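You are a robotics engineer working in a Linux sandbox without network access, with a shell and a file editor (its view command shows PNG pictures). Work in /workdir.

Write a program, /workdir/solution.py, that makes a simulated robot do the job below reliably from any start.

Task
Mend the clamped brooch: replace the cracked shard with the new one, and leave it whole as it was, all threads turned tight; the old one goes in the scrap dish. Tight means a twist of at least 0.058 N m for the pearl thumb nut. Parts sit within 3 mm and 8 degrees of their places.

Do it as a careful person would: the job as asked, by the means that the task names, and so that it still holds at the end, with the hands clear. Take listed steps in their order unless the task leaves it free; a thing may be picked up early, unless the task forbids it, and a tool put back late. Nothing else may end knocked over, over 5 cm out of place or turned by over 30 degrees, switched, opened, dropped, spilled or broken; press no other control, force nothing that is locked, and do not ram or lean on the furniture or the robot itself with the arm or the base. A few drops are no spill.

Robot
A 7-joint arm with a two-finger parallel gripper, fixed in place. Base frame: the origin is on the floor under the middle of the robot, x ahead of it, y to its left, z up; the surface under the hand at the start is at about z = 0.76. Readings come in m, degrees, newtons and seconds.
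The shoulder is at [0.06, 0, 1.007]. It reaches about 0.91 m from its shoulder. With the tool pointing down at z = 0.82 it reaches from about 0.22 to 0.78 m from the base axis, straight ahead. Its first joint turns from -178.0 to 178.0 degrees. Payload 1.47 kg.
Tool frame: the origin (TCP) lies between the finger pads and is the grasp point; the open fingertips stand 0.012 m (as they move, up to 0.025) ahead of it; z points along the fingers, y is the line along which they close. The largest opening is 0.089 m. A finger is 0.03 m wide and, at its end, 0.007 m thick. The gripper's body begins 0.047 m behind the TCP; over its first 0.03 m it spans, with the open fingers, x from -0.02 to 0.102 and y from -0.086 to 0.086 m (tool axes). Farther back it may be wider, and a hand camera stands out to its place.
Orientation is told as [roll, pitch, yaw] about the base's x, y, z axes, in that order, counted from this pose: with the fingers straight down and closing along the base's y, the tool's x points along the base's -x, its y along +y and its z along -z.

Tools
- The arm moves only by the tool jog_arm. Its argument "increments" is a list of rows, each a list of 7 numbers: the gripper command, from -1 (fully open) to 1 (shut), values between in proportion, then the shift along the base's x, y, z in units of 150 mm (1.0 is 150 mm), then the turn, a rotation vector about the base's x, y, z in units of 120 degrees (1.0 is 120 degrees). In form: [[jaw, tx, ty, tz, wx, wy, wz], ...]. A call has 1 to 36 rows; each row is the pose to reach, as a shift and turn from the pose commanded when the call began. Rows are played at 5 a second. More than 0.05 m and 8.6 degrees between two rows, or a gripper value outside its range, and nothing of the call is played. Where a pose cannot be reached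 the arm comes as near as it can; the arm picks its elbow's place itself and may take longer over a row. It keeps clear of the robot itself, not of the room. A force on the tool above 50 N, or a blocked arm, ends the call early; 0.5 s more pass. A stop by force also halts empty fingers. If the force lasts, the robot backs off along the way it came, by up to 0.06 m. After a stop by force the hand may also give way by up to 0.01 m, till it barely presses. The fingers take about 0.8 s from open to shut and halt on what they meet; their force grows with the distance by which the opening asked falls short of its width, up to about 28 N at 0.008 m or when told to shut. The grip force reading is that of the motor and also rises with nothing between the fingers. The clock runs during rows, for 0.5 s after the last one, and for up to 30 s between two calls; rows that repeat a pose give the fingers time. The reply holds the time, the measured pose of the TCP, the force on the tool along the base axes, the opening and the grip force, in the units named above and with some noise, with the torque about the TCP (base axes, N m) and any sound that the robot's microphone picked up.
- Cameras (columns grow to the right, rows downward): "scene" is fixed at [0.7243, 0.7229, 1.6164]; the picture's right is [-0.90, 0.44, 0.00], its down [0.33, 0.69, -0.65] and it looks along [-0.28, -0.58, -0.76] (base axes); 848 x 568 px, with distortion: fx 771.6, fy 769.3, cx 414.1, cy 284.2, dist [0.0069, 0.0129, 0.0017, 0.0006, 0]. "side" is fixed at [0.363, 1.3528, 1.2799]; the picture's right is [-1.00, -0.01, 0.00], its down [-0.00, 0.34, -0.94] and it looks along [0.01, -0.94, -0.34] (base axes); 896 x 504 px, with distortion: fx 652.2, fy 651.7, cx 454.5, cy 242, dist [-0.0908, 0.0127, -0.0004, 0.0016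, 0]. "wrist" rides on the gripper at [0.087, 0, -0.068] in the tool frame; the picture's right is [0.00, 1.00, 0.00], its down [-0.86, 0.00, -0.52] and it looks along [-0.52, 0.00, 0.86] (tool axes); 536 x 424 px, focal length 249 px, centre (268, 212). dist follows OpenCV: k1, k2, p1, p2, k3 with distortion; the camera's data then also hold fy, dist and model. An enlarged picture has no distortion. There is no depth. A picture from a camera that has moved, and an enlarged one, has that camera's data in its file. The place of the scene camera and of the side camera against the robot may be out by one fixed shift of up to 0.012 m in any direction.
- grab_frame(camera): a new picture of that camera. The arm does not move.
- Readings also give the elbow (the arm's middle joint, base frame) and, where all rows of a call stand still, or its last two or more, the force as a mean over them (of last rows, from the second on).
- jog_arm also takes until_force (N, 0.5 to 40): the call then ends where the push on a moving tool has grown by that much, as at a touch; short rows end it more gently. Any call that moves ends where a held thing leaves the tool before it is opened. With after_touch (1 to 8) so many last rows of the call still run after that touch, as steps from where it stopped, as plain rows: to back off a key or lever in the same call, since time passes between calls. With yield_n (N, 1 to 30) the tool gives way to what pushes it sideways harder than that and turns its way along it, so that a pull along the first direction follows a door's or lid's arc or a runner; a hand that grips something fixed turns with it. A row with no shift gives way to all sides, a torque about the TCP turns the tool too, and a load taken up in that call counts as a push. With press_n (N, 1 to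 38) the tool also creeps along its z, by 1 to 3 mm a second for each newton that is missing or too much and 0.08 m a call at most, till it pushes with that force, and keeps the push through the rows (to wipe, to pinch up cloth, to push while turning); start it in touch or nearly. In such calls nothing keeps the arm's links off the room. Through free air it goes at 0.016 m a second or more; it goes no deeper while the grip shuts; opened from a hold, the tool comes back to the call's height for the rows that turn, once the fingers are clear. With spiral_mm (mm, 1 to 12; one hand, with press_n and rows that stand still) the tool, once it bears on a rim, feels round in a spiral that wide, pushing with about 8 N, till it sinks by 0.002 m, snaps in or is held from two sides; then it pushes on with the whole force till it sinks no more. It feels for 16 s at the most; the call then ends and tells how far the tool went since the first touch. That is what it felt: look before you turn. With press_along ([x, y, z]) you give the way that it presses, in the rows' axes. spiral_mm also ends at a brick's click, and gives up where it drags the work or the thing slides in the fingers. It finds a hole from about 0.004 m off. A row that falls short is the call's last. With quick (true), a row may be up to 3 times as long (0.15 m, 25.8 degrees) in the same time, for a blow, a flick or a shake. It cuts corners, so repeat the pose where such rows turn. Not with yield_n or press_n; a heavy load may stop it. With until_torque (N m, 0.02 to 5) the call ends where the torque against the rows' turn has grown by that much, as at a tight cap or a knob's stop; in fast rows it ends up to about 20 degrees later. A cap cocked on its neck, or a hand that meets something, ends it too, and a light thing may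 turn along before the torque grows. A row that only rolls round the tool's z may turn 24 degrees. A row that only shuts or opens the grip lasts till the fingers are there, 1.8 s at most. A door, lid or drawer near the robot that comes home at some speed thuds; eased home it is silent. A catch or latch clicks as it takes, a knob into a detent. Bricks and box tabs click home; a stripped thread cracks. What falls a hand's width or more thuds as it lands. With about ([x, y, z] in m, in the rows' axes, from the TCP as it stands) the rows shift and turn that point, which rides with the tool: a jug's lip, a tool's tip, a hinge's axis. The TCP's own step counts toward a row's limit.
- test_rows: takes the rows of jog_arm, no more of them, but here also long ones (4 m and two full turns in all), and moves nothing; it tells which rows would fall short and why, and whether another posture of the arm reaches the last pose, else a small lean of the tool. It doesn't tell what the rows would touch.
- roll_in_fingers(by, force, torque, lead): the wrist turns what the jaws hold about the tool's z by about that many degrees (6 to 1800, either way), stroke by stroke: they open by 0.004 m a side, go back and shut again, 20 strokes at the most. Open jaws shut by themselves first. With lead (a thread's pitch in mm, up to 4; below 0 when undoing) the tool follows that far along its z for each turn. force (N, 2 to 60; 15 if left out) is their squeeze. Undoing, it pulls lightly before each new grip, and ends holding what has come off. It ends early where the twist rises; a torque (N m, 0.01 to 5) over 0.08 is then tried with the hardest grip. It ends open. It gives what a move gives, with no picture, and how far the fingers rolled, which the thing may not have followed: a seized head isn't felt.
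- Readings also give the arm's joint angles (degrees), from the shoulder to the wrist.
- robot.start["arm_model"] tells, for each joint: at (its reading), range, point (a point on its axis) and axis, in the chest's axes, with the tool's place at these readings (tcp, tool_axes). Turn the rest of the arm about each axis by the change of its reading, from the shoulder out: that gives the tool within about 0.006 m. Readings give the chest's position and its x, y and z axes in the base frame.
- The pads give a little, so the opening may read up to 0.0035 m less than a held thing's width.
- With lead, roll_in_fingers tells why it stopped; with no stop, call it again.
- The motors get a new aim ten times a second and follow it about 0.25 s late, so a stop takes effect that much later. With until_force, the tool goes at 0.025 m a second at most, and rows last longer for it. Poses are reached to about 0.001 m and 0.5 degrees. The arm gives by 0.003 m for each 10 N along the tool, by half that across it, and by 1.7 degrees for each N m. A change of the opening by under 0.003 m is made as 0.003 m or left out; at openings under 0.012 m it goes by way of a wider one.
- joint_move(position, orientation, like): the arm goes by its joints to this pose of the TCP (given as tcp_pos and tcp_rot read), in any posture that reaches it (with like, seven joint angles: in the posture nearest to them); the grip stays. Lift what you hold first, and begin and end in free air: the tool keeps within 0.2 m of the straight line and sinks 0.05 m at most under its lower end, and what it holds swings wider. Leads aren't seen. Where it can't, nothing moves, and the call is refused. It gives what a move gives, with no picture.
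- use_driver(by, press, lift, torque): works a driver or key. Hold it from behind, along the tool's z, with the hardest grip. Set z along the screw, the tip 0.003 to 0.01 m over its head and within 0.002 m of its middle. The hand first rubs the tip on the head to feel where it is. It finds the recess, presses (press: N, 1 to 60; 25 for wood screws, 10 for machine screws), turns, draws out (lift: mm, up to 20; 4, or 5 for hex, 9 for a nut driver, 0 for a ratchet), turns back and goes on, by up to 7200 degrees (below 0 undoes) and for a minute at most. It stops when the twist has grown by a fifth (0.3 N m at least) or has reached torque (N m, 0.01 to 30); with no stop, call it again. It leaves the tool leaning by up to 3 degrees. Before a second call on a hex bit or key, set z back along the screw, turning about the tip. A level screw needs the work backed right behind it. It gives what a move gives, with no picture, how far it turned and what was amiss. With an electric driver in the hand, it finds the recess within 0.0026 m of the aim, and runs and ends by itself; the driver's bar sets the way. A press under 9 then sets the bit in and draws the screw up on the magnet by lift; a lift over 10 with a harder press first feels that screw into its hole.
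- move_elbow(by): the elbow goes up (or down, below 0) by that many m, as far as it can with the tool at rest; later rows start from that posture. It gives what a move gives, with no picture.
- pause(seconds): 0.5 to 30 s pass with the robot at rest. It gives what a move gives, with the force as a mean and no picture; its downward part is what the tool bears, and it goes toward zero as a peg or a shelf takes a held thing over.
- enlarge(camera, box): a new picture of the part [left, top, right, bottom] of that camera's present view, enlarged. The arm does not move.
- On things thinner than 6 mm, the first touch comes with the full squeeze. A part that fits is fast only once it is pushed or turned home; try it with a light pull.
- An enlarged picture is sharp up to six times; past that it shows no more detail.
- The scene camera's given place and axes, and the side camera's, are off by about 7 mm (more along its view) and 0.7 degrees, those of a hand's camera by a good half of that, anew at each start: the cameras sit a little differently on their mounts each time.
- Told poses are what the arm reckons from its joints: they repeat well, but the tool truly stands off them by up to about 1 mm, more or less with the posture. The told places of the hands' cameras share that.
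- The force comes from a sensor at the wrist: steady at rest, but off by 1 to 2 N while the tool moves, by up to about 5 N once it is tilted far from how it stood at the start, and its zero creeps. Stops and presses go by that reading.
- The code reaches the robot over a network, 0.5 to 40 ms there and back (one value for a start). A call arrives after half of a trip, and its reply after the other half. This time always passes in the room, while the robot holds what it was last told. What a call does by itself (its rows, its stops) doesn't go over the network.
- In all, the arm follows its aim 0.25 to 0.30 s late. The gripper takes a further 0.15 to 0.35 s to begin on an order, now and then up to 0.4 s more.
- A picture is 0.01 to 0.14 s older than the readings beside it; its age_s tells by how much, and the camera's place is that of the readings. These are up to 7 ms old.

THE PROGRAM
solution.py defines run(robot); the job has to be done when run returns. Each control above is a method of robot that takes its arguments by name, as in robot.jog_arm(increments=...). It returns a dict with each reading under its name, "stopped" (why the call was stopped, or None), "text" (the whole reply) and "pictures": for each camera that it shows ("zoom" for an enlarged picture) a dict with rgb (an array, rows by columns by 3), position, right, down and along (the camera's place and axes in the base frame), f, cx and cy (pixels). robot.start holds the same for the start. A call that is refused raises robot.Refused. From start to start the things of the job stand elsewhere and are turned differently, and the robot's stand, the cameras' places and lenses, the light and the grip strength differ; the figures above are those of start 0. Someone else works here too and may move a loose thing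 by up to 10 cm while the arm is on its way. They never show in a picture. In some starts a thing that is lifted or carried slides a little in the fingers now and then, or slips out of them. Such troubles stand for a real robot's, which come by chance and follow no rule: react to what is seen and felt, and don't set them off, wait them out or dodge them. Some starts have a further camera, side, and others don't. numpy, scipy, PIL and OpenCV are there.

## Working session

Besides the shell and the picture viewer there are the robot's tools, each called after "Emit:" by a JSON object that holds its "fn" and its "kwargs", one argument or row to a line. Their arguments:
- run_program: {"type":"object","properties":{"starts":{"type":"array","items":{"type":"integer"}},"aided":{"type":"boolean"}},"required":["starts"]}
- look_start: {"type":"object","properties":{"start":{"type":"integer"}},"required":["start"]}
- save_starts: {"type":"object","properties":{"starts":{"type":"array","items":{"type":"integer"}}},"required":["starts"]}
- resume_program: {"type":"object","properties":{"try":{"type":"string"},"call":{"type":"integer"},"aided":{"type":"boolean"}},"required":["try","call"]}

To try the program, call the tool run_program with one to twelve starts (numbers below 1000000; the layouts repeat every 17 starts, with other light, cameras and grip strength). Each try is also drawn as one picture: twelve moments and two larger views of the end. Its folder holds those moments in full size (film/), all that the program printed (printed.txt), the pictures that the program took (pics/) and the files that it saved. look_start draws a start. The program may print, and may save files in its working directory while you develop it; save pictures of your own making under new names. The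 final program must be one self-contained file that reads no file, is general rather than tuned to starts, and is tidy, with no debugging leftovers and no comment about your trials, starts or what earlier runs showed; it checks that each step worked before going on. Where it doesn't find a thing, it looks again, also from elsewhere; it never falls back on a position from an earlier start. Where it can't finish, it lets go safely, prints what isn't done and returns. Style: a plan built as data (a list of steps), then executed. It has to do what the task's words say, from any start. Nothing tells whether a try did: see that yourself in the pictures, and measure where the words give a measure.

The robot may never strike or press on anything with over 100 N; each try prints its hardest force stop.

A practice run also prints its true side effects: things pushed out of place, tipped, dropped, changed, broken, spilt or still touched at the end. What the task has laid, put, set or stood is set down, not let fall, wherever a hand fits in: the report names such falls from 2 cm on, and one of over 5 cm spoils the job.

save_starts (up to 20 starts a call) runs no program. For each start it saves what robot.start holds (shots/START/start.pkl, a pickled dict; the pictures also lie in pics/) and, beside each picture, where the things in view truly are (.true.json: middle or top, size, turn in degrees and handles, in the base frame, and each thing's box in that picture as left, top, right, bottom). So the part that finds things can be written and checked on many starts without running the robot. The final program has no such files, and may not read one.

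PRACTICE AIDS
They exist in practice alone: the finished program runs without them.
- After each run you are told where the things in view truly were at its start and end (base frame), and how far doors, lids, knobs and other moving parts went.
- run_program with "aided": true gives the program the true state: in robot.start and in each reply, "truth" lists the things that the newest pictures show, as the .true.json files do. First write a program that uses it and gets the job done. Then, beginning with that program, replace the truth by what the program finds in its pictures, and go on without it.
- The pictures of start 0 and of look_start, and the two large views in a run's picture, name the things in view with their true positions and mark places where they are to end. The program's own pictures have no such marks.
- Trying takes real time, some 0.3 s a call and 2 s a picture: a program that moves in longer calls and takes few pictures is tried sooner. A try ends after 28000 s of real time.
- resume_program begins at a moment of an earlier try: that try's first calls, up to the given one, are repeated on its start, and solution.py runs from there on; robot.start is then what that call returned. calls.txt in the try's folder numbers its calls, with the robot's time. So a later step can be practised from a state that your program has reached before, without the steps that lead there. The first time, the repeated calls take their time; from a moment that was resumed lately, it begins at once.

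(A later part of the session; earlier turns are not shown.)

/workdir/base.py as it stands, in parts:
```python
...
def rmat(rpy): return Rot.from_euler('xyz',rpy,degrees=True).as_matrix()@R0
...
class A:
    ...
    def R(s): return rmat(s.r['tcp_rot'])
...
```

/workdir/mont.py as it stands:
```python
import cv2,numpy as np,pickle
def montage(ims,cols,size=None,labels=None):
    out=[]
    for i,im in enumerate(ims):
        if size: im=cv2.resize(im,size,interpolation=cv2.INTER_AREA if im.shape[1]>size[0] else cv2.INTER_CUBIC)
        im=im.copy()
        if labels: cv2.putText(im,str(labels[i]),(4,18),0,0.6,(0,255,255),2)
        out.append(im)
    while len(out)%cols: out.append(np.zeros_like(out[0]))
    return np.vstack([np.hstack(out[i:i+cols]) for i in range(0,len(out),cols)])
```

Emit:
{"fn": "run_program", "kwargs": {
  "starts": [0,1,4,7,8,11],
  "aided": true
}}

```text
start 0: the program ran to its end; ended at 17 s after 15 calls; force stops 0; side effects: none; picture: runs/013_start0/film.png
truly, at the start (base frame, m): new shard middle [0.352, 0.211, 0.774], turned -79.0 degrees; jewelled spoon middle [0.45, 0.335, 0.798], turned -90.0 degrees; leaf spray middle [0.45, 0.363, 0.806], turned -90.0 degrees; pearl thumb nut middle [0.45, 0.383, 0.811], turned -90.0 degrees; pearl thumb nut middle [0.45, 0.343, 0.811], turned -90.0 degrees; cracked shard middle [0.45, 0.363, 0.793], turned -90.0 degrees; scrap dish top [0.341, 0.446, 0.764], turned -87.0 degrees; wood blank middle [0.55, 0.1, 0.763], turned -87.0 degrees; shard rest middle [0.352, 0.211, 0.765], turned -83.0 degrees; wood blank middle [0.55, 0.21, 0.763], turned -94.0 degrees; sponge middle [0.65, 0.12, 0.776]
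truly, at the end (base frame, m): new shard middle [0.352, 0.211, 0.774], turned -79.0 degrees; jewelled spoon middle [0.45, 0.335, 0.798], turned -90.0 degrees; leaf spray middle [0.45, 0.363, 0.806], turned -90.0 degrees; pearl thumb nut middle [0.45, 0.383, 0.811], turned -90.0 degrees; pearl thumb nut middle [0.45, 0.343, 0.811], turned -90.0 degrees; cracked shard middle [0.45, 0.363, 0.793], turned -90.0 degrees; scrap dish top [0.341, 0.446, 0.764], turned -87.0 degrees; scrap dish middle [0.341, 0.446, 0.768], turned -87.0 degrees; shard rest middle [0.352, 0.211, 0.765], turned -83.0 degrees; polishing cloth middle [0.61, 0.44, 0.761], its own corners [[0.532, 0.503, 0.761], [0.546, 0.365, 0.761], [0.684, 0.381, 0.761], [0.668, 0.518, 0.761]], 96% lying open; wood blank middle [0.55, 0.21, 0.763], turned -94.0 degrees; pliers middle [0.748, 0.418, 0.768], turned -85.0 degrees; wood blank middle [0.55, 0.1, 0.763], turned -87.0 degrees
truly, parts that move: dial turns from 0 (shut) to 355 (open) degrees: 0 at the start, 0 to 0 on the way, 0 at the end
20:34:18
 time: 2.7 | pos: [0.4099, 0.3337, 0.9705] | rot: [-0.1, -0.1, -90.2] | force: [0.2, 0.2, 0.1] | tq: [-0.02, 0.03, 0.01] | width: 0.0888 | ff: 0.1
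[1.4, 3.6, 43.2, 113.2, -2.7, 64.3, -44.1]
[0.45, 0.3632, 0.89] [-0.3, 0.0, -149.9] [12.3, 19.4, 33.6, 109.0, -12.6, 55.3, 21.6]
[0.4501, 0.3627, 0.8898] [-0.1, -0.1, -29.9] [-5.0, 26.3, 54.4, 108.1, -25.1, 58.5, -89.9]
[0.4501, 0.3628, 0.8899] [0.0, -0.1, -90.0] [4.2, 21.9, 43.1, 108.6, -17.8, 56.5, -34.8]
[0.4498, 0.3628, 0.8499] [0.0, -0.1, -89.9] [5.9, 25.5, 40.9, 110.8, -21.2, 51.4, -32.6]
    T new shard [0.352, 0.211, 0.774] -79.0 0 [0.771, 0.778]
    T cracked shard [0.45, 0.363, 0.793] -90.0 0 [0.79, 0.797]
    T scrap dish [0.341, 0.446, 0.764] -87.0 None None
    T shard rest [0.352, 0.211, 0.765] -83.0 0 [0.76, 0.771]
    T scrap dish [0.341, 0.446, 0.768] -87.0 0 [0.76, 0.776]
t 28.50028896331787 16.7 20:34:46

start 1: the program ran to its end; ended at 16 s after 15 calls; force stops 0; side effects: none; picture: runs/013_start1/film.png
truly, at the start (base frame, m): new shard middle [0.4, 0.498, 0.774], turned -71.0 degrees; jewelled spoon middle [0.5, 0.485, 0.798], turned -90.0 degrees; leaf spray middle [0.5, 0.513, 0.806], turned -90.0 degrees; pearl thumb nut middle [0.5, 0.533, 0.811], turned -90.0 degrees; pearl thumb nut middle [0.5, 0.493, 0.811], turned -90.0 degrees; cracked shard middle [0.5, 0.513, 0.793], turned -90.0 degrees; scrap dish top [0.375, 0.616, 0.764], turned -97.0 degrees
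truly, at the end (base frame, m): new shard middle [0.4, 0.498, 0.774], turned -71.0 degrees; jewelled spoon middle [0.5, 0.485, 0.798], turned -90.0 degrees; leaf spray middle [0.5, 0.513, 0.806], turned -90.0 degrees; pearl thumb nut middle [0.5, 0.533, 0.811], turned -90.0 degrees; pearl thumb nut middle [0.5, 0.493, 0.811], turned -90.0 degrees; cracked shard middle [0.5, 0.513, 0.793], turned -90.0 degrees; scrap dish top [0.375, 0.616, 0.764], turned -97.0 degrees; scrap dish middle [0.375, 0.616, 0.768], turned -97.0 degrees; shard rest middle [0.4, 0.498, 0.765], turned -75.0 degrees; polishing cloth middle [0.66, 0.59, 0.761], its own corners [[0.582, 0.653, 0.761], [0.596, 0.515, 0.761], [0.734, 0.531, 0.761], [0.718, 0.668, 0.761]], 96% lying open; wood blank middle [0.6, 0.36, 0.763], turned -94.0 degrees; pliers middle [0.798, 0.568, 0.768], turned -85.0 degrees; wood blank middle [0.6, 0.25, 0.763], turned -87.0 degrees
truly, parts that move: dial turns from 0 (shut) to 355 (open) degrees: 0 at the start, 0 to 0 on the way, 0 at the end
20:34:18
 time: 2.9 | pos: [0.4604, 0.4833, 0.9695] | rot: [-0.1, 0.1, -89.9] | force: [0.0, 0.0, 0.1] | tq: [0.0, 0.0, 0.0] | width: 0.0887 | ff: 0.0
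[30.8, 35.1, 29.2, 71.9, -16.5, 77.1, -30.9]
[0.4996, 0.5134, 0.8903] [0.1, 0.2, -149.9] [40.4, 47.8, 16.0, 61.0, -12.5, 72.6, 25.0]
[0.5, 0.5126, 0.8903] [0.2, 0.1, -30.2] [30.6, 51.4, 34.7, 60.4, -27.3, 75.3, -88.4]
[0.5002, 0.5127, 0.8896] [0.1, 0.1, -90.0] [35.8, 49.3, 24.5, 60.6, -19.1, 73.6, -32.1]
[0.4999, 0.5127, 0.85] [0.0, 0.0, -89.9] [34.1, 51.5, 26.4, 64.2, -21.9, 68.9, -30.6]
    T new shard [0.4, 0.498, 0.774] -71.0 0 [0.771, 0.778]
    T cracked shard [0.5, 0.513, 0.793] -90.0 0 [0.79, 0.797]
    T scrap dish [0.375, 0.616, 0.764] -97.0 None None
    T shard rest [0.4, 0.498, 0.765] -75.0 0 [0.76, 0.771]
    T scrap dish [0.375, 0.616, 0.768] -97.0 0 [0.76, 0.776]
t 27.077876567840576 16.3 20:34:45

start 4: the program ran to its end; ended at 16 s after 15 calls; force stops 0; side effects: none; picture: runs/013_start4/film.png
truly, at the start (base frame, m): new shard middle [0.261, 0.428, 0.774], turned -107.0 degrees; jewelled spoon middle [0.4, 0.435, 0.798], turned -90.0 degrees; leaf spray middle [0.4, 0.463, 0.806], turned -90.0 degrees; pearl thumb nut middle [0.4, 0.483, 0.811], turned -90.0 degrees; pearl thumb nut middle [0.4, 0.443, 0.811], turned -90.0 degrees; cracked shard middle [0.4, 0.463, 0.793], turned -90.0 degrees; scrap dish top [0.34, 0.562, 0.764], turned 67.0 degrees; wood blank middle [0.5, 0.31, 0.763], turned -94.0 degrees; wood blank middle [0.5, 0.2, 0.763], turned -87.0 degrees; sponge middle [0.6, 0.22, 0.776]; shard rest middle [0.261, 0.428, 0.765], turned -111.0 degrees; glue brush middle [0.685, 0.28, 0.765], turned -82.0 degrees; polishing cloth middle [0.56, 0.54, 0.761], its own corners [[0.482, 0.603, 0.761], [0.496, 0.465, 0.761], [0.634, 0.481, 0.761], [0.618, 0.618, 0.761]], 96% lying open; scrap dish middle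 [0.34, 0.562, 0.768], turned 67.0 degrees
truly, at the end (base frame, m): new shard middle [0.261, 0.428, 0.774], turned -107.0 degrees; jewelled spoon middle [0.4, 0.435, 0.798], turned -90.0 degrees; leaf spray middle [0.4, 0.463, 0.806], turned -90.0 degrees; pearl thumb nut middle [0.4, 0.483, 0.811], turned -90.0 degrees; pearl thumb nut middle [0.4, 0.443, 0.811], turned -90.0 degrees; cracked shard middle [0.4, 0.463, 0.793], turned -90.0 degrees; scrap dish top [0.34, 0.562, 0.764], turned 67.0 degrees; scrap dish middle [0.34, 0.562, 0.768], turned 67.0 degrees; shard rest middle [0.261, 0.428, 0.765], turned -111.0 degrees; polishing cloth middle [0.56, 0.54, 0.761], its own corners [[0.482, 0.603, 0.761], [0.496, 0.465, 0.761], [0.634, 0.481, 0.761], [0.618, 0.618, 0.761]], 96% lying open; wood blank middle [0.5, 0.31, 0.763], turned -94.0 degrees; pliers middle [0.698, 0.518, 0.768], turned -85.0 degrees; wood blank middle [0.5, 0.2, 0.763], turned -87.0 degrees; sponge middle [0.6, 0.22, 0.776]
truly, parts that move: dial turns from 0 (shut) to 355 (open) degrees: 0 at the start, 0 to 0 on the way, 0 at the end
20:34:54
 time: 3.0 | pos: [0.3594, 0.4327, 0.9697] | rot: [0.2, 0.0, -90.1] | force: [0.1, 0.1, 0.1] | tq: [-0.01, 0.01, 0.0] | width: 0.0888 | ff: 0.1
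[30.5, 11.8, 27.1, 103.4, -6.1, 66.1, -30.2]
[0.4002, 0.4626, 0.8901] [0.0, -0.2, -150.2] [38.8, 25.0, 17.5, 97.9, -8.5, 58.5, 29.4]
[0.4001, 0.4634, 0.89] [0.2, -0.1, -29.9] [20.6, 29.6, 39.9, 97.7, -21.5, 60.4, -82.5]
[0.4, 0.4627, 0.8898] [0.0, 0.0, -90.0] [29.0, 26.9, 29.3, 97.8, -15.0, 59.2, -26.6]
[0.4002, 0.4626, 0.8498] [0.0, -0.1, -89.9] [29.7, 30.0, 28.2, 100.1, -17.0, 54.1, -25.5]
    T new shard [0.261, 0.428, 0.774] -107.0 0 [0.771, 0.778]
    T cracked shard [0.4, 0.463, 0.793] -90.0 0 [0.79, 0.797]
    T scrap dish [0.34, 0.562, 0.764] 67.0 None None
    T shard rest [0.261, 0.428, 0.765] -111.0 0 [0.76, 0.771]
    T scrap dish [0.34, 0.562, 0.768] 67.0 0 [0.76, 0.776]
t 24.442254066467285 16.2 20:35:19

start 7: the program ran to its end; ended at 17 s after 15 calls; force stops 0; side effects: none; picture: runs/013_start7/film.png
truly, at the start (base frame, m): new shard middle [0.361, 0.491, 0.774], turned -92.0 degrees; jewelled spoon middle [0.45, 0.485, 0.798], turned -90.0 degrees; leaf spray middle [0.45, 0.513, 0.806], turned -90.0 degrees; pearl thumb nut middle [0.45, 0.533, 0.811], turned -90.0 degrees; pearl thumb nut middle [0.45, 0.493, 0.811], turned -90.0 degrees; cracked shard middle [0.45, 0.513, 0.793], turned -90.0 degrees; scrap dish top [0.334, 0.621, 0.764], turned -91.0 degrees
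truly, at the end (base frame, m): new shard middle [0.361, 0.491, 0.774], turned -92.0 degrees; jewelled spoon middle [0.45, 0.485, 0.798], turned -90.0 degrees; leaf spray middle [0.45, 0.513, 0.806], turned -90.0 degrees; pearl thumb nut middle [0.45, 0.533, 0.811], turned -90.0 degrees; pearl thumb nut middle [0.45, 0.493, 0.811], turned -90.0 degrees; cracked shard middle [0.45, 0.513, 0.793], turned -90.0 degrees; scrap dish top [0.334, 0.621, 0.764], turned -91.0 degrees; scrap dish middle [0.334, 0.621, 0.768], turned -91.0 degrees; shard rest middle [0.361, 0.491, 0.765], turned -96.0 degrees; polishing cloth middle [0.61, 0.59, 0.761], its own corners [[0.532, 0.653, 0.761], [0.546, 0.515, 0.761], [0.684, 0.531, 0.761], [0.668, 0.668, 0.761]], 96% lying open; wood blank middle [0.55, 0.36, 0.763], turned -94.0 degrees; pliers middle [0.747, 0.568, 0.768], turned -85.0 degrees; wood blank middle [0.55, 0.25, 0.763], turned -87.0 degrees
truly, parts that move: dial turns from 0 (shut) to 355 (open) degrees: 0 at the start, 0 to 0 on the way, 0 at the end
20:34:17
 time: 2.9 | pos: [0.4093, 0.4836, 0.9698] | rot: [0.0, -0.1, -89.8] | force: [-0.2, 0.0, 0.2] | tq: [0.01, -0.03, 0.0] | width: 0.0887 | ff: 0.2
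[35.3, 26.9, 24.8, 83.0, -11.5, 72.7, -29.1]
[0.4502, 0.5128, 0.8904] [-0.1, -0.3, -149.9] [44.0, 39.3, 12.7, 74.7, -8.5, 67.1, 27.2]
[0.45, 0.513, 0.89] [0.2, 0.0, -29.9] [30.5, 43.0, 33.5, 74.6, -23.7, 69.1, -84.9]
[0.4502, 0.5125, 0.8905] [0.1, 0.1, -90.0] [37.2, 40.4, 22.8, 75.1, -15.8, 67.5, -28.8]
[0.45, 0.513, 0.8501] [0.1, 0.1, -89.9] [37.3, 42.8, 22.1, 77.9, -16.8, 62.4, -28.2]
    T new shard [0.361, 0.491, 0.774] -92.0 0 [0.771, 0.778]
    T cracked shard [0.45, 0.513, 0.793] -90.0 0 [0.79, 0.797]
    T scrap dish [0.334, 0.621, 0.764] -91.0 None None
    T shard rest [0.361, 0.491, 0.765] -96.0 0 [0.76, 0.771]
    T scrap dish [0.334, 0.621, 0.768] -91.0 0 [0.76, 0.776]
t 27.844517946243286 16.7 20:34:45

start 8: the program ran to its end; ended at 16 s after 15 calls; force stops 0; side effects: none; picture: runs/013_start8/film.png
truly, at the start (base frame, m): new shard middle [0.363, 0.296, 0.774], turned -71.0 degrees; jewelled spoon middle [0.45, 0.385, 0.798], turned -90.0 degrees; leaf spray middle [0.45, 0.413, 0.806], turned -90.0 degrees; pearl thumb nut middle [0.45, 0.433, 0.811], turned -90.0 degrees; pearl thumb nut middle [0.45, 0.393, 0.811], turned -90.0 degrees; cracked shard middle [0.45, 0.413, 0.793], turned -90.0 degrees; scrap dish top [0.338, 0.494, 0.764], turned -87.0 degrees; shard rest middle [0.363, 0.296, 0.765], turned -75.0 degrees; scrap dish middle [0.338, 0.494, 0.768], turned -87.0 degrees; wood blank middle [0.55, 0.26, 0.763], turned -94.0 degrees; wood blank middle [0.55, 0.15, 0.763], turned -87.0 degrees; polishing cloth middle [0.61, 0.49, 0.761], its own corners [[0.532, 0.553, 0.761], [0.546, 0.415, 0.761], [0.684, 0.431, 0.761], [0.668, 0.568, 0.761]], 96% lying open
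truly, at the end (base frame, m): new shard middle [0.363, 0.296, 0.774], turned -71.0 degrees; jewelled spoon middle [0.45, 0.385, 0.798], turned -90.0 degrees; leaf spray middle [0.45, 0.413, 0.806], turned -90.0 degrees; pearl thumb nut middle [0.45, 0.433, 0.811], turned -90.0 degrees; pearl thumb nut middle [0.45, 0.393, 0.811], turned -90.0 degrees; cracked shard middle [0.45, 0.413, 0.793], turned -90.0 degrees; scrap dish top [0.338, 0.494, 0.764], turned -87.0 degrees; scrap dish middle [0.338, 0.494, 0.768], turned -87.0 degrees; shard rest middle [0.363, 0.296, 0.765], turned -75.0 degrees; polishing cloth middle [0.61, 0.49, 0.761], its own corners [[0.532, 0.553, 0.761], [0.546, 0.415, 0.761], [0.684, 0.431, 0.761], [0.668, 0.568, 0.761]], 96% lying open; wood blank middle [0.55, 0.26, 0.763], turned -94.0 degrees; pliers middle [0.748, 0.468, 0.768], turned -85.0 degrees; wood blank middle [0.55, 0.15, 0.763], turned -87.0 degrees
truly, parts that move: dial turns from 0 (shut) to 355 (open) degrees: 0 at the start, 0 to 0 on the way, 0 at the end
20:34:17
 time: 2.5 | pos: [0.41, 0.3837, 0.9704] | rot: [-0.1, 0.0, -90.2] | force: [-0.1, 0.5, 0.3] | tq: [-0.06, -0.01, 0.0] | width: 0.0888 | ff: 0.0
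[16.0, 11.2, 34.3, 104.9, -6.8, 66.1, -37.3]
[0.4503, 0.4124, 0.8902] [-0.2, 0.1, -149.9] [26.2, 24.4, 23.6, 100.0, -11.1, 57.8, 23.8]
[0.4496, 0.4129, 0.8899] [0.1, 0.1, -30.0] [10.5, 29.4, 43.1, 99.3, -22.6, 60.3, -88.7]
[0.4498, 0.4129, 0.89] [0.0, 0.2, -89.9] [19.0, 26.2, 32.3, 99.7, -15.9, 58.6, -33.0]
[0.45, 0.4128, 0.8499] [0.0, 0.2, -89.9] [18.3, 29.9, 32.9, 102.0, -19.4, 53.7, -30.9]
    T new shard [0.363, 0.296, 0.774] -71.0 0 [0.771, 0.778]
    T cracked shard [0.45, 0.413, 0.793] -90.0 0 [0.79, 0.797]
    T scrap dish [0.338, 0.494, 0.764] -87.0 None None
    T shard rest [0.363, 0.296, 0.765] -75.0 0 [0.76, 0.771]
    T scrap dish [0.338, 0.494, 0.768] -87.0 0 [0.76, 0.776]
t 27.904811143875122 16.3 20:34:45

start 11: the program ran to its end; ended at 17 s after 15 calls; force stops 0; side effects: none; picture: runs/013_start11/film.png
truly, at the start (base frame, m): new shard middle [0.54, -0.02, 0.774], turned -131.0 degrees; jewelled spoon middle [0.626, -0.081, 0.798], turned -135.0 degrees; leaf spray middle [0.646, -0.062, 0.806], turned -135.0 degrees; pearl thumb nut middle [0.66, -0.047, 0.811], turned -135.0 degrees; pearl thumb nut middle [0.631, -0.076, 0.811], turned -135.0 degrees; cracked shard middle [0.646, -0.062, 0.793], turned -135.0 degrees; scrap dish top [0.646, 0.071, 0.764], turned -137.0 degrees; shard rest middle [0.54, -0.02, 0.765], turned -135.0 degrees; wood blank middle [0.53, -0.318, 0.763], turned -132.0 degrees; wood blank middle [0.608, -0.24, 0.763], turned -139.0 degrees
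truly, at the end (base frame, m): new shard middle [0.54, -0.02, 0.774], turned -131.0 degrees; jewelled spoon middle [0.626, -0.081, 0.798], turned -135.0 degrees; leaf spray middle [0.646, -0.062, 0.806], turned -135.0 degrees; pearl thumb nut middle [0.66, -0.047, 0.811], turned -135.0 degrees; pearl thumb nut middle [0.631, -0.076, 0.811], turned -135.0 degrees; cracked shard middle [0.646, -0.062, 0.793], turned -135.0 degrees; scrap dish top [0.646, 0.071, 0.764], turned -137.0 degrees; scrap dish middle [0.646, 0.071, 0.768], turned -137.0 degrees; shard rest middle [0.54, -0.02, 0.765], turned -135.0 degrees; polishing cloth middle [0.813, -0.12, 0.761], its own corners [[0.802, -0.021, 0.761], [0.715, -0.128, 0.761], [0.824, -0.214, 0.761], [0.91, -0.106, 0.761]], 96% lying open; wood blank middle [0.608, -0.24, 0.763], turned -139.0 degrees; pliers middle [0.895, -0.233, 0.768], turned -130.0 degrees; wood blank middle [0.53, -0.318, 0.763], turned -132.0 degrees
truly, parts that move: dial turns from 0 (shut) to 355 (open) degrees: 0 at the start, 0 to 0 on the way, 0 at the end
20:34:55
 time: 4.6 | pos: [0.5963, -0.0545, 0.9699] | rot: [-0.1, -0.1, -135.2] | force: [0.2, -0.2, -0.2] | tq: [0.03, 0.03, -0.01] | width: 0.0887 | ff: 0.1
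[-46.0, 18.2, 46.1, 99.5, -14.0, 68.4, -40.9]
[0.646, -0.0616, 0.8895] [0.2, 0.0, 165.0] [-30.5, 30.2, 30.3, 93.3, -17.0, 61.1, 19.7]
[0.6466, -0.0622, 0.8901] [0.2, -0.1, -75.2] [-46.3, 38.2, 52.3, 92.3, -32.5, 65.6, -91.1]
[0.6458, -0.0622, 0.8899] [-0.1, 0.0, -135.2] [-39.3, 33.6, 41.9, 92.9, -24.5, 63.1, -35.7]
[0.6456, -0.0618, 0.85] [-0.1, 0.0, -135.1] [-38.2, 36.4, 39.9, 95.2, -26.5, 58.3, -34.5]
    T new shard [0.54, -0.02, 0.774] -131.0 0 [0.771, 0.778]
    T cracked shard [0.646, -0.062, 0.793] -135.0 0 [0.79, 0.797]
    T scrap dish [0.646, 0.071, 0.764] -137.0 None None
    T shard rest [0.54, -0.02, 0.765] -135.0 0 [0.76, 0.771]
    T scrap dish [0.646, 0.071, 0.768] -137.0 0 [0.76, 0.776]
t 27.40058398246765 17.4 20:35:22
```

```bash
cd /workdir; for d in $(ls -d runs/* | tail -6); do echo $d; head -1 $d/printed.txt; tail -1 $d/printed.txt; done
```

```text
runs/013_start0
20:34:18
t 28.50028896331787 16.7 20:34:46
runs/013_start1
20:34:18
t 27.077876567840576 16.3 20:34:45
runs/013_start11
20:34:55
t 27.40058398246765 17.4 20:35:22
runs/013_start4
20:34:54
t 24.442254066467285 16.2 20:35:19
runs/013_start7
20:34:17
t 27.844517946243286 16.7 20:34:45
runs/013_start8
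20:34:17
t 27.904811143875122 16.3 20:34:45
```

```bash
cd /workdir; python3 -c "
from mont import *
f=[f'runs/013_start{s}/{n}.png' for s in (1,4,11) for n in ('o0','c0','c4','s0','d0')]
cv2.imwrite('v/a.png',montage([cv2.imread(x) for x in f],5,(400,316)))
"
```

```text
(no output)
```

View /workdir/v/a.png

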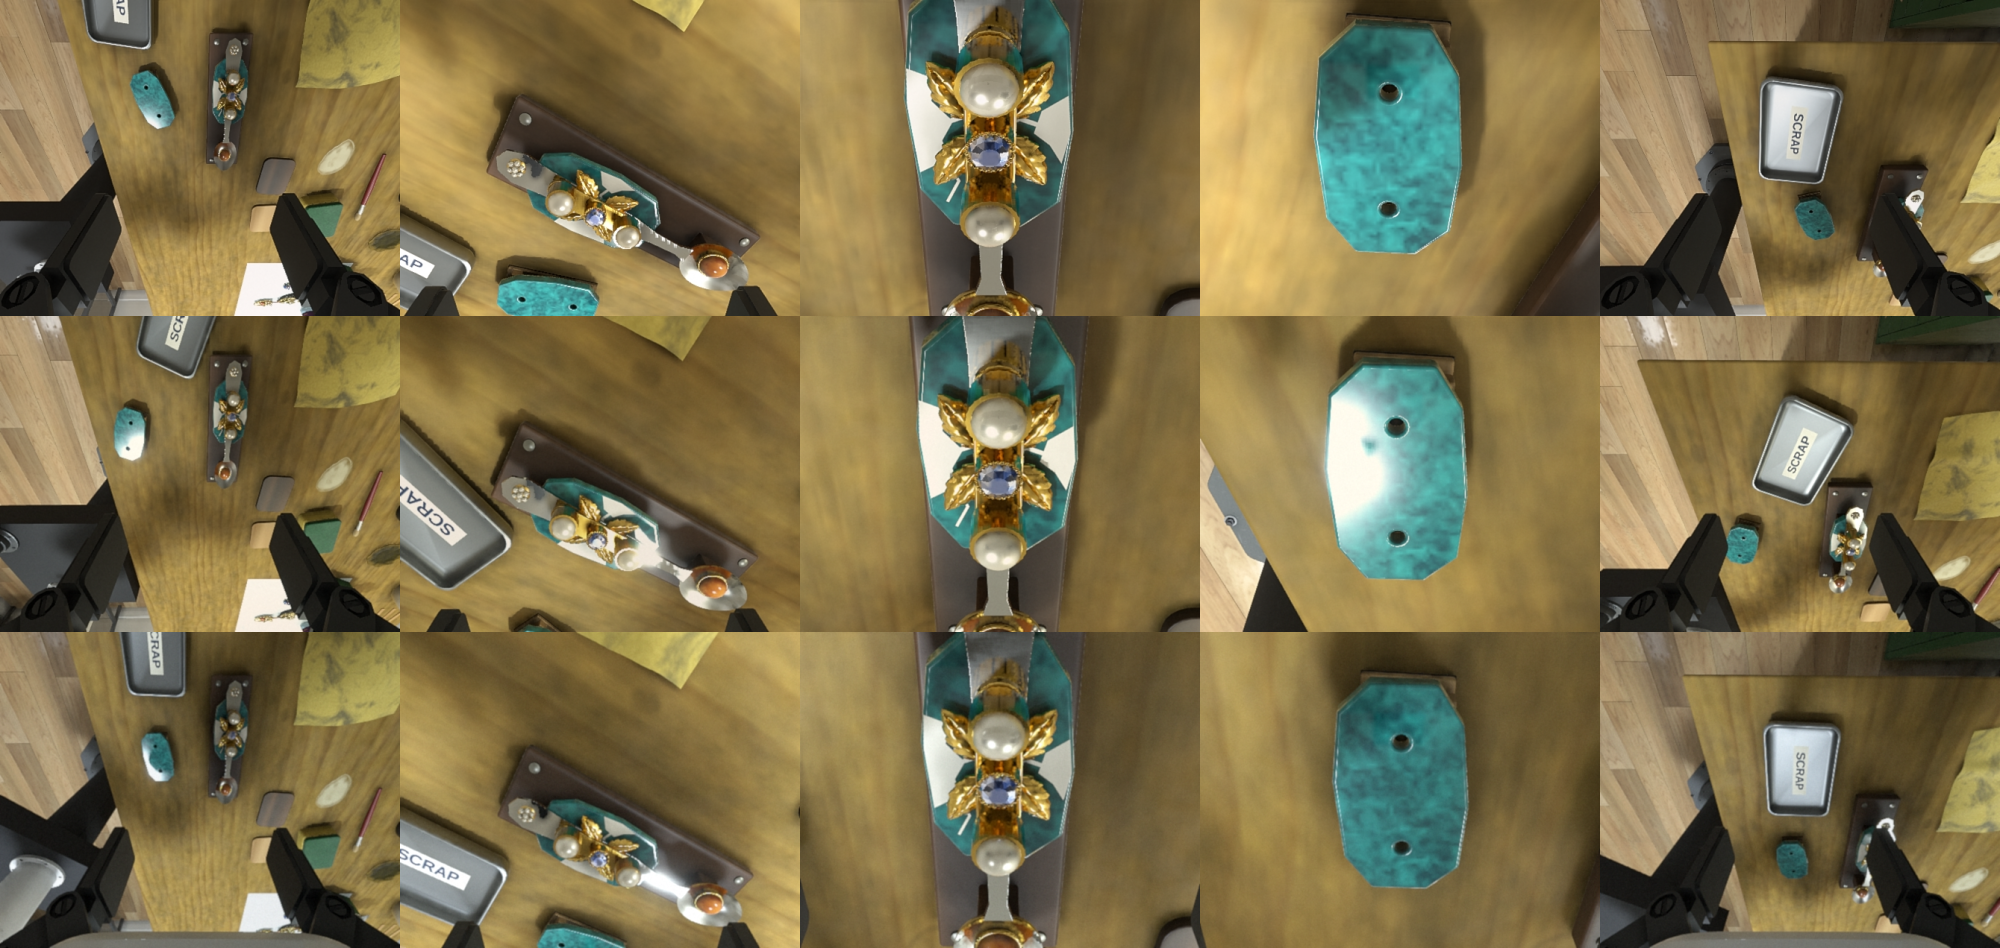

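```bash
cd /workdir; cat > vis0.py <<'E'
import numpy as np, cv2, pickle, json
from scipy.spatial.transform import Rotation as Rot
from scipy.optimize import least_squares, minimize
from mont import montage
def load(d,n): return pickle.load(open(f'runs/{d}/{n}.pkl','rb'))
def cam(p,e):
    A=np.array([p['right'],p['down'],p['along']]).T
    u,_,v=np.linalg.svd(A); A=u@v
    return p['position']+A@(np.array(e[:3])/1000), A@Rot.from_rotvec(np.array(e[3:6]),degrees=True).as_matrix()
def proj(p,e,P):
    C,A=cam(p,e); d=(P-C)@A
    return np.stack([p['cx']+p['f']*d[...,0]/d[...,2],p['cy']+p['f']*d[...,1]/d[...,2]],-1)-0.5
def frame(c,yaw):
    a=np.radians(yaw); U=np.array([-np.cos(a),-np.sin(a),0]); V=np.array([-U[1],U[0],0])
    return np.array([c[0],c[1],0.]),U,V
def grid(c,yaw,z,ur,vr,res):
    o,U,V=frame(c,yaw)
    u=np.arange(ur[0],ur[1],res); v=np.arange(vr[1],vr[0],-res)
    return o+[0,0,z]+u[None,:,None]*U+v[:,None,None]*V
def rect(p,e,G,img=None):
    q=proj(p,e,G).astype(np.float32)
    return cv2.remap(p['rgb'] if img is None else img,q[...,0],q[...,1],cv2.INTER_CUBIC if img is None else cv2.INTER_LINEAR)
TR={0:((.45,.363),-90),1:((.5,.513),-90),4:((.4,.463),-90),7:((.45,.513),-90),8:((.45,.413),-90),11:((.6459,-.0617),-135)}
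def calib(s):
    c,yaw=TR[s]
    P=[load(f'013_start{s}',n) for n in ('c0','c1','c2','c3')]
    G=grid(c,yaw,0.76,(-0.16,0.12),(-0.13,0.13),0.0005)
    def prep(p):
        hsv=cv2.cvtColor(cv2.GaussianBlur(p['rgb'],(0,0),1.5),cv2.COLOR_RGB2HSV)
        m=((hsv[...,0]>14)&(hsv[...,0]<28)&(hsv[...,1]>90)&(hsv[...,2]>60)).astype(np.uint8)
        m=cv2.morphologyEx(m,cv2.MORPH_OPEN,np.ones((31,31)))
        m=cv2.erode(m,np.ones((15,15)),borderValue=0)
        return np.log(p['rgb'].astype(np.float32).sum(2)+10),m.astype(np.float32)
    Q=[prep(p) for p in P]
    def cost(e,s1,s2):
        I=[]
        for p,(g,m) in zip(P,Q):
            M=rect(p,e,G,m); g=rect(p,e,G,g)
            b=lambda s:cv2.GaussianBlur(g*M,(0,0),s)/(cv2.GaussianBlur(M,(0,0),s)+1e-3)
            I.append((np.tanh((b(s1)-b(s2))/0.03),M*M))
        t=0
        for i in range(4):
            for j in range(i):
                w=I[i][1]*I[j][1]
                t+=(w*I[i][0]*I[j][0]).sum()/np.sqrt((w*I[i][0]**2).sum()*(w*I[j][0]**2).sum())
        return -t/6
    e=np.zeros(6)
    for s1,s2,st in((4,12,2),(1.5,6,0.5)):
        r=minimize(cost,e,args=(s1,s2),method='Nelder-Mead',options=dict(initial_simplex=e+np.vstack([np.zeros(6),np.diag([1,1,1,.2,.2,.2])*st]),xatol=0.01,fatol=1e-4,maxfev=500))
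        e=r.x; print(s,np.round(e,2),r.fun,r.nfev)
    return e
if __name__=='__main__':
    E={s:calib(s) for s in TR}
    pickle.dump(E,open('E0.pkl','wb'))
E
time python3 vis0.py; python3 -c "
import pickle,numpy as np
from base import rmat
for i in range(17):
    s=pickle.load(open(f'shots/{i}/start.pkl','rb'));p=s['pictures']['wrist'];R=rmat(s['tcp_rot'])
    print(i,np.round(R.T@(p['position']-s['tcp_pos']),4),np.round(R.T@p['along'],3),p['cx'],p['cy'],end=' | ')
"
```

```text
0 [ 6.57  0.29 -7.82 -0.57 -2.63  4.25] -0.8735054135322571 362
0 [ 5.93  1.04 -3.83 -0.29 -2.49  3.96] -0.8365703225135803 184
1 [ 2.67  0.36  3.06 -0.74  0.07  0.03] -0.8613649010658264 187
1 [ 2.11  1.76  6.64 -0.29  0.21  0.04] -0.8686572909355164 228
4 [-0.07 -2.42  0.31 -0.2   0.26  0.38] -0.8363813757896423 189
4 [-0.6  -1.66  3.81  0.07  0.46  0.03] -0.8191124796867371 239
7 [ 4.01 -3.75 -4.39 -0.43 -0.4   1.1 ] -0.8451609015464783 326
7 [ 3.91 -3.19 -1.61 -0.23 -0.37  0.96] -0.8481879830360413 255
8 [-3.8  -0.3   7.14 -0.52 -0.01 -0.4 ] -0.8628159165382385 246
8 [-4.27  0.76 11.06 -0.15  0.16 -0.72] -0.84380704164505 221
11 [-0.1  -3.3  -6.98 -0.26 -0.2   0.04] -0.8441286683082581 302
11 [-0.04 -3.31 -4.99 -0.23 -0.22  0.01] -0.7945568561553955 170
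0 [ 0.087   0.0006 -0.0679] [-0.518 -0.001  0.855] 268.0 212.0 | 1 [ 0.0866 -0.001  -0.0679] [-0.518  0.002  0.855] 268.0 212.0 | 2 [ 0.087   0.0001 -0.0677] [-0.516  0.001  0.856] 268.0 212.0 | 3 [ 0.0872  0.0003 -0.0681] [-0.516 -0.     0.856] 268.0 212.0 | 4 [ 0.0857  0.0006 -0.0681] [-0.518 -0.002  0.855] 268.0 212.0 | 5 [ 0.0869  0.0006 -0.0682] [-0.516 -0.001  0.857] 268.0 212.0 | 6 [ 0.0871 -0.0007 -0.0683] [-0.516  0.     0.857] 268.0 212.0 | 7 [ 0.0861 -0.0008 -0.068 ] [-0.517  0.     0.856] 268.0 212.0 | 8 [ 0.0873  0.0005 -0.0681] [-0.518  0.001  0.855] 268.0 212.0 | 9 [ 0.0867  0.0005 -0.0681] [-0.517  0.001  0.856] 268.0 212.0 | 10 [ 0.0859 -0.0004 -0.0679] [-0.518  0.001  0.856] 268.0 212.0 | 11 [ 0.0858 -0.0006 -0.0681] [-0.519  0.001  0.855] 268.0 212.0 | 12 [ 0.0874 -0.0002 -0.0682] [-0.518 -0.     0.856] 268.0 212.0 | 13 [ 0.0869 -0.0007 -0.0681] [-0.516 -0.     0.856] 268.0 212.0 | 14 [ 0.0873 -0.0008 -0.0683] [-0.518 -0.003  0.855] 268.0 212.0 | 15 [ 0.0863  0.0007 -0.068 ] [-0.518 -0.001  0.855] 268.0 212.0 | 16 [ 0.0865 -0.001  -0.0683] [-0.516  0.     0.856] 268.0 212.0 | 
real	7m38.231s
user	5m55.924s
sys	1m42.277s
```

```bash
cd /workdir; cat > cal1.py <<'E'
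from vis0 import *
import time
def matches(P,c,yaw,e,res=0.0004,S=20):
    T=[]
    for z,ur,vr in ((0.76,(-0.17,0.13),(-0.15,0.15)),(0.797,(-0.06,0.06),(-0.04,0.04))):
        G=grid(c,yaw,z,ur,vr,res)
        I=[];M=[]
        for p in P:
            g=np.log(cv2.GaussianBlur(p['rgb'].astype(np.float32).sum(2),(0,0),0.8)+20)
            m=rect(p,e,G,np.ones_like(g))>0.99
            g=rect(p,e,G,g); I.append(np.tanh((g-cv2.GaussianBlur(g,(0,0),8))/0.15)); M.append(m)
        H=14
        ok=cv2.erode(M[2].astype(np.uint8),np.ones((2*(H+S)+3,)*2),borderValue=0)
        pts=cv2.goodFeaturesToTrack(cv2.GaussianBlur(I[2],(0,0),1.2),250 if z<0.77 else 40,0.0005,12,mask=ok,blockSize=21)
        for x,y in pts[:,0].astype(int):
            t=I[2][y-H:y+H+1,x-H:x+H+1]; obs={2:proj(P[2],e,G[y,x])}
            for k in range(len(P)):
                if k==2: continue
                r=cv2.matchTemplate(I[k][y-H-S:y+H+S+1,x-H-S:x+H+S+1],t,cv2.TM_CCOEFF_NORMED)
                j,i=np.unravel_index(r.argmax(),r.shape)
                if r[j,i]<0.75 or min(i,j)==0 or max(i,j)==2*S: continue
                if not M[k][y+j-S-H:y+j-S+H+1,x+i-S-H:x+i-S+H+1].all(): continue
                dx=(r[j,i+1]-r[j,i-1])/(2*(2*r[j,i]-r[j,i+1]-r[j,i-1])); dy=(r[j+1,i]-r[j-1,i])/(2*(2*r[j,i]-r[j+1,i]-r[j-1,i]))
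                Q=G[y,x]+(i-S+dx)*(G[0,1]-G[0,0])+(j-S+dy)*(G[1,0]-G[0,0])
                obs[k]=proj(P[k],e,Q)
            if len(obs)>=3: T.append((z,obs))
    return T
def ba(P,T,e0):
    n=len(T); K=len(P)
    q=np.zeros((n,K,2)); w=np.zeros((n,K))
    for i,(z,o) in enumerate(T):
        for k in o: q[i,k]=o[k]; w[i,k]=1
    z0=np.array([t[0] for t in T])
    def tri(e):
        A=np.zeros((n,3,3)); b=np.zeros((n,3))
        for k,p in enumerate(P):
            C,R=cam(p,e); d=np.c_[(q[:,k,0]+.5-p['cx'])/p['f'],(q[:,k,1]+.5-p['cy'])/p['f'],np.ones(n)]@R.T; d/=np.linalg.norm(d,axis=1)[:,None]
            N=(np.eye(3)-d[:,:,None]*d[:,None,:])*w[:,k,None,None]; A+=N; b+=N@C
        return np.linalg.solve(A,b[...,None])[...,0]
    def res(e):
        X=tri(e)
        return np.r_[np.concatenate([((proj(p,e,X)-q[:,k])*w[:,k,None]).ravel() for k,p in enumerate(P)]),(X[:,2]-z0)*1000]
    r=least_squares(res,e0,loss='cauchy',f_scale=2.0); r=least_squares(res,r.x,loss='cauchy',f_scale=0.4)
    X=tri(r.x); d=(X[:,2]-z0)*1000
    f=r.fun[:-n]; f=f[f!=0]
    print('  e',np.round(r.x,2),n,'med px',np.median(abs(f)).round(2),'dz table',np.percentile(d[z0<.77],[25,50,75]).round(2),'shard',np.percentile(d[z0>.77],[25,50,75]).round(2))
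    return r.x
if __name__=='__main__':
  E={}
  for s in TR:
    c,yaw=TR[s]; t=time.time()
    P=[load(f'013_start{s}',n) for n in ('c0','c1','c2','c3')]
    e=ba(P,matches(P,c,yaw,np.zeros(6)),np.zeros(6))
    e=ba(P,matches(P,c,yaw,e,S=6),e)
    print(s,time.time()-t); E[s]=e
  pickle.dump(E,open('E0.pkl','wb'))
E
export OMP_NUM_THREADS=1 OPENBLAS_NUM_THREADS=1; time python3 cal1.py; python3 -c "
from vis0 import *
from base import rmat
import re
L=[l for l in open('runs/013_start4/printed.txt') if l.startswith('[0.')]
for i,l in enumerate(L):
    v=[float(x) for x in re.findall(r'-?[\d.]+',l)]; p=load('013_start4',f'c{i}'); R=rmat(v[3:6]); print(np.round(R.T@(p['position']-v[:3]),4))
"
```

```text
  e [-4.98  0.56 -5.17 -0.46  1.16 -1.84] 92 med px 0.58 dz table [-0.17  0.74  5.47] shard [-0.63  0.12  1.72]
  e [-20.06   2.84  -2.33  -0.29   6.36 -10.45] 32 med px 0.28 dz table [-0.52  0.22  1.13] shard [-0.63  0.05  1.16]
0 1.3437747955322266
  e [-13.92   2.75   7.41  -0.24   6.08  -9.46] 69 med px 0.6 dz table [-0.13  2.64 13.42] shard [0.36 1.9  2.12]
  e [-19.72   3.94   8.8   -0.22   8.28 -13.33] 28 med px 0.28 dz table [-0.3   0.02  1.  ] shard [0.52 1.39 2.09]
1 1.1414597034454346
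  e [-21.82  -0.19   4.19  -0.05   7.75 -11.42] 85 med px 0.54 dz table [-0.24  0.56  3.49] shard [-2.89 -1.27  0.84]
  e [ 4.16 -2.53  2.64 -0.21 -1.18  3.35] 38 med px 0.31 dz table [-0.14  0.24  2.09] shard [-1.82 -0.66  1.38]
4 1.2881996631622314
  e [ 5.59 -3.4  -1.53 -0.28 -0.96  2.07] 60 med px 0.56 dz table [-0.46  0.15  2.09] shard [1.44 1.58 2.12]
  e [24.57 -0.49  1.26 -0.24 -7.37 12.56] 25 med px 0.26 dz table [-0.35  0.1   1.23] shard [1.06 1.22 1.82]
7 1.2880756855010986
  e [18.    2.3  12.61 -0.18 -8.07 13.27] 71 med px 0.57 dz table [-0.15  0.6   7.72] shard [-1.26 -0.68  0.66]
  e [15.99  2.03 13.13 -0.1  -7.33 11.95] 39 med px 0.3 dz table [-0.23  0.02  0.81] shard [-1.32 -0.46  0.53]
8 1.2087514400482178
  e [-1.06e+01 -1.89e+00 -4.74e+00 -1.00e-02  3.12e+00 -4.82e+00] 62 med px 0.68 dz table [-0.58  0.38  3.58] shard [-0.06  1.72  1.94]
  e [-24.7    0.18  -2.77  -0.04   7.86 -12.84] 24 med px 0.47 dz table [-0.27  0.01  0.85] shard [1.25 1.43 2.21]
11 1.1747546195983887
[ 0.0875 -0.0001 -0.0683]
[ 0.0863  0.0006 -0.0681]
[ 0.0873  0.0009 -0.0679]
[ 0.0872  0.0011 -0.0683]
real	0m8.214s
user	0m7.346s
sys	0m0.865s
```

```bash
cd /workdir; export OMP_NUM_THREADS=1 OPENBLAS_NUM_THREADS=1; python3 - <<'E'
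s=open('cal1.py').read()
s=s.replace("(X[:,2]-z0)*1000]","(X[:,2]-z0)*1000*(z0<0.77),(e[5]*.856-e[4]*.517)*np.ones(30)*.3]").replace("r.fun[:-n]","r.fun[:-n-30]")
s=s[:s.index("if __name__")]+'''
import re
from base import rmat
def views(s,tcp):
    P=[load(f'013_start{s}',n) for n in ('c0','c1','c2','c3','c4')]
    L=[l for l in open(f'runs/013_start{s}/printed.txt') if l.startswith('[0.')]
    for i,p in enumerate(P):
        v=[float(x) for x in re.findall(r'-?[\\d.]+',L[min(i,3)])]
        A=np.array([p['right'],p['down'],p['along']]).T
        R=A@np.array([[0,1,0],[-.856,0,-.517],[-.517,0,.856]])
        if tcp: p['position']=v[:3]+R@[.0868,0,-.068]
    return P
if __name__=='__main__':
  E={}
  for s in TR:
   for tcp in (0,1):
    c,yaw=TR[s]
    P=views(s,tcp)[:4]
    e=ba(P,matches(P,c,yaw,np.zeros(6)),np.zeros(6),0)
    print(s,tcp,end='')
    e=ba(P,matches(P,c,yaw,e,S=8),e); E[s]=e
  pickle.dump(E,open('E0.pkl','wb'))
  ims=[]
  for s in TR:
    c,yaw=TR[s]; P=views(s,1)
    G=grid(c,yaw,0.797,(-0.12,0.08),(-0.03,0.03),0.0002)
    im=rect(P[3],E[s],G)[...,::-1].copy(); cv2.drawMarker(im,(600,150),(0,0,255),0,300,1); ims.append(im)
  cv2.imwrite('v/a.png',montage(ims,2))
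'''
s=s.replace("def ba(P,T,e0):","def ba(P,T,e0,v=1):").replace("    print('  e'","    if v: print('  e'")
open('cal1.py','w').write(s)
E
python3 cal1.py
```

```text
0 0  e [-1.57 -1.47 -5.56 -0.89  0.01  0.01] 31 med px 0.45 dz table [-0.91  0.51  3.3 ] shard [-1.4  -1.01  1.1 ]
0 1  e [-1.77 -0.75 -5.19 -0.79  0.06  0.04] 38 med px 0.44 dz table [-0.18  1.03  3.49] shard [-0.25  1.01  1.49]
1 0  e [ 1.72  1.74  7.62 -0.24  0.27  0.16] 24 med px 0.44 dz table [-0.35  0.03  0.54] shard [1.04 1.53 1.84]
1 1  e [ 2.92  1.72  9.89 -0.19  0.04  0.02] 29 med px 0.41 dz table [-1.07 -0.05  0.9 ] shard [0.16 1.13 1.44]
4 0  e [-0.82 -2.43  2.85 -0.12  0.53  0.31] 44 med px 0.39 dz table [-0.28  0.24  2.04] shard [-1.59 -0.74  1.13]
4 1  e [ 0.17 -2.17  1.57 -0.13  0.3   0.17] 44 med px 0.35 dz table [-0.37  0.17  1.58] shard [-0.93 -0.92  0.29]
7 0  e [ 2.2  -3.7  -1.67 -0.28  0.17  0.12] 28 med px 0.27 dz table [-0.35  0.17  1.1 ] shard [0.58 1.21 1.74]
7 1  e [ 2.17 -2.83 -2.76 -0.14  0.18  0.12] 29 med px 0.26 dz table [-0.38  0.22  0.87] shard [1.22 1.73 2.1 ]
8 0  e [-3.22  0.25 12.1  -0.23 -0.16 -0.09] 33 med px 0.31 dz table [-0.31  0.1   1.27] shard [-0.48  0.65  0.72]
8 1  e [-2.48  0.73 10.91 -0.22 -0.28 -0.19] 33 med px 0.33 dz table [-0.3  -0.02  0.31] shard [-1.01  0.08  0.87]
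11 0  e [-0.97 -2.17 -4.01  0.1   0.   -0.02] 27 med px 0.43 dz table [-0.27  0.34  1.98] shard [1.58 1.7  1.75]
11 1  e [ 0.17 -2.73 -5.32 -0.17 -0.23 -0.17] 28 med px 0.5 dz table [-0.17  0.53  2.01] shard [-0.11  1.51  1.9 ]
```

View /workdir/v/a.png

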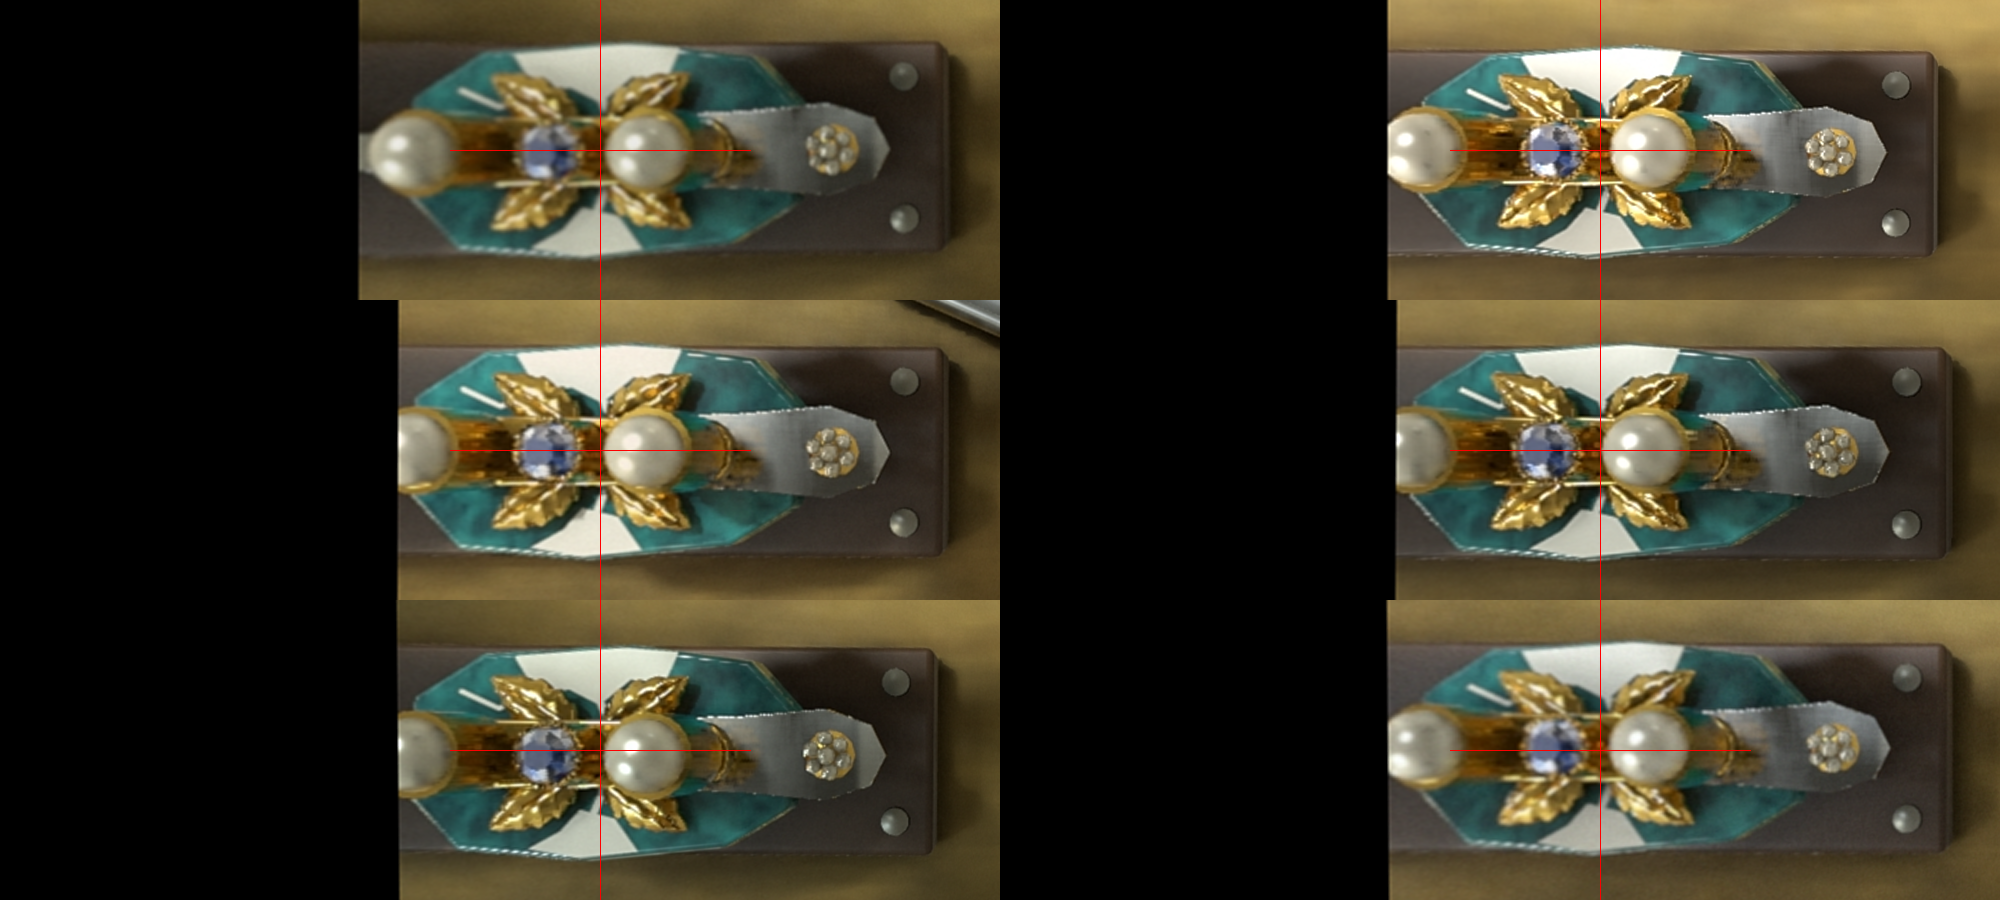

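```bash
cd /workdir; export OMP_NUM_THREADS=1 OPENBLAS_NUM_THREADS=1; cat >> vis0.py <<'E'
def gridded(p,e,c,yaw,z,ur,vr,res,step=10):
    G=grid(c,yaw,z,np.array(ur)/1000,np.array(vr)/1000,res/1000)
    im=rect(p,e,G)[...,::-1].copy(); o=im.copy()
    for u in range(int(np.ceil(ur[0]/step))*step,ur[1],step):
        x=int(round((u-ur[0])/res)); cv2.line(o,(x,0),(x,9999),(255,0,255),1); cv2.putText(im,str(u),(x+2,12),0,0.45,(255,255,255),1)
    for v in range(int(np.ceil(vr[0]/step))*step,vr[1],step):
        y=int(round((vr[1]-v)/res)); cv2.line(o,(0,y),(9999,y),(255,0,255),1); cv2.putText(im,str(v),(0,y-2),0,0.45,(255,255,255),1)
    return cv2.addWeighted(im,.7,o,.3,0)
E
python3 -c "
from vis0 import *
e=np.array([-1.57,-1.47,-5.56,-.89,0,0]); d='012_start0'; c=(.45,.363)
a=gridded(load(d,'p2'),e,c,-90,0.800,(-125,65),(-25,25),0.1)
b=gridded(load(d,'p1'),e,(.36,.12),-90,0.763,(-45,50),(-25,25),0.1)
s=gridded(load('013_start11','s0'),np.array([-.97,-2.17,-4,.1,0,0]),(.540,-.020),-131,0.778,(-45,50),(-25,25),0.1)
k=gridded(load(d,'p9'),e,c,-90,0.790,(-45,50),(-25,25),0.1)
o=gridded(load(d,'p8'),e,(.341,.446),-92,0.771,(-45,50),(-25,25),0.1)
cv2.imwrite('v/a.png',np.vstack([a[:500,:1900],np.hstack([b[:500,:950],s[:500,:950]]),np.hstack([k[:500,:950],o[:500,:950]])]))
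"
```

```text
(no output)
```

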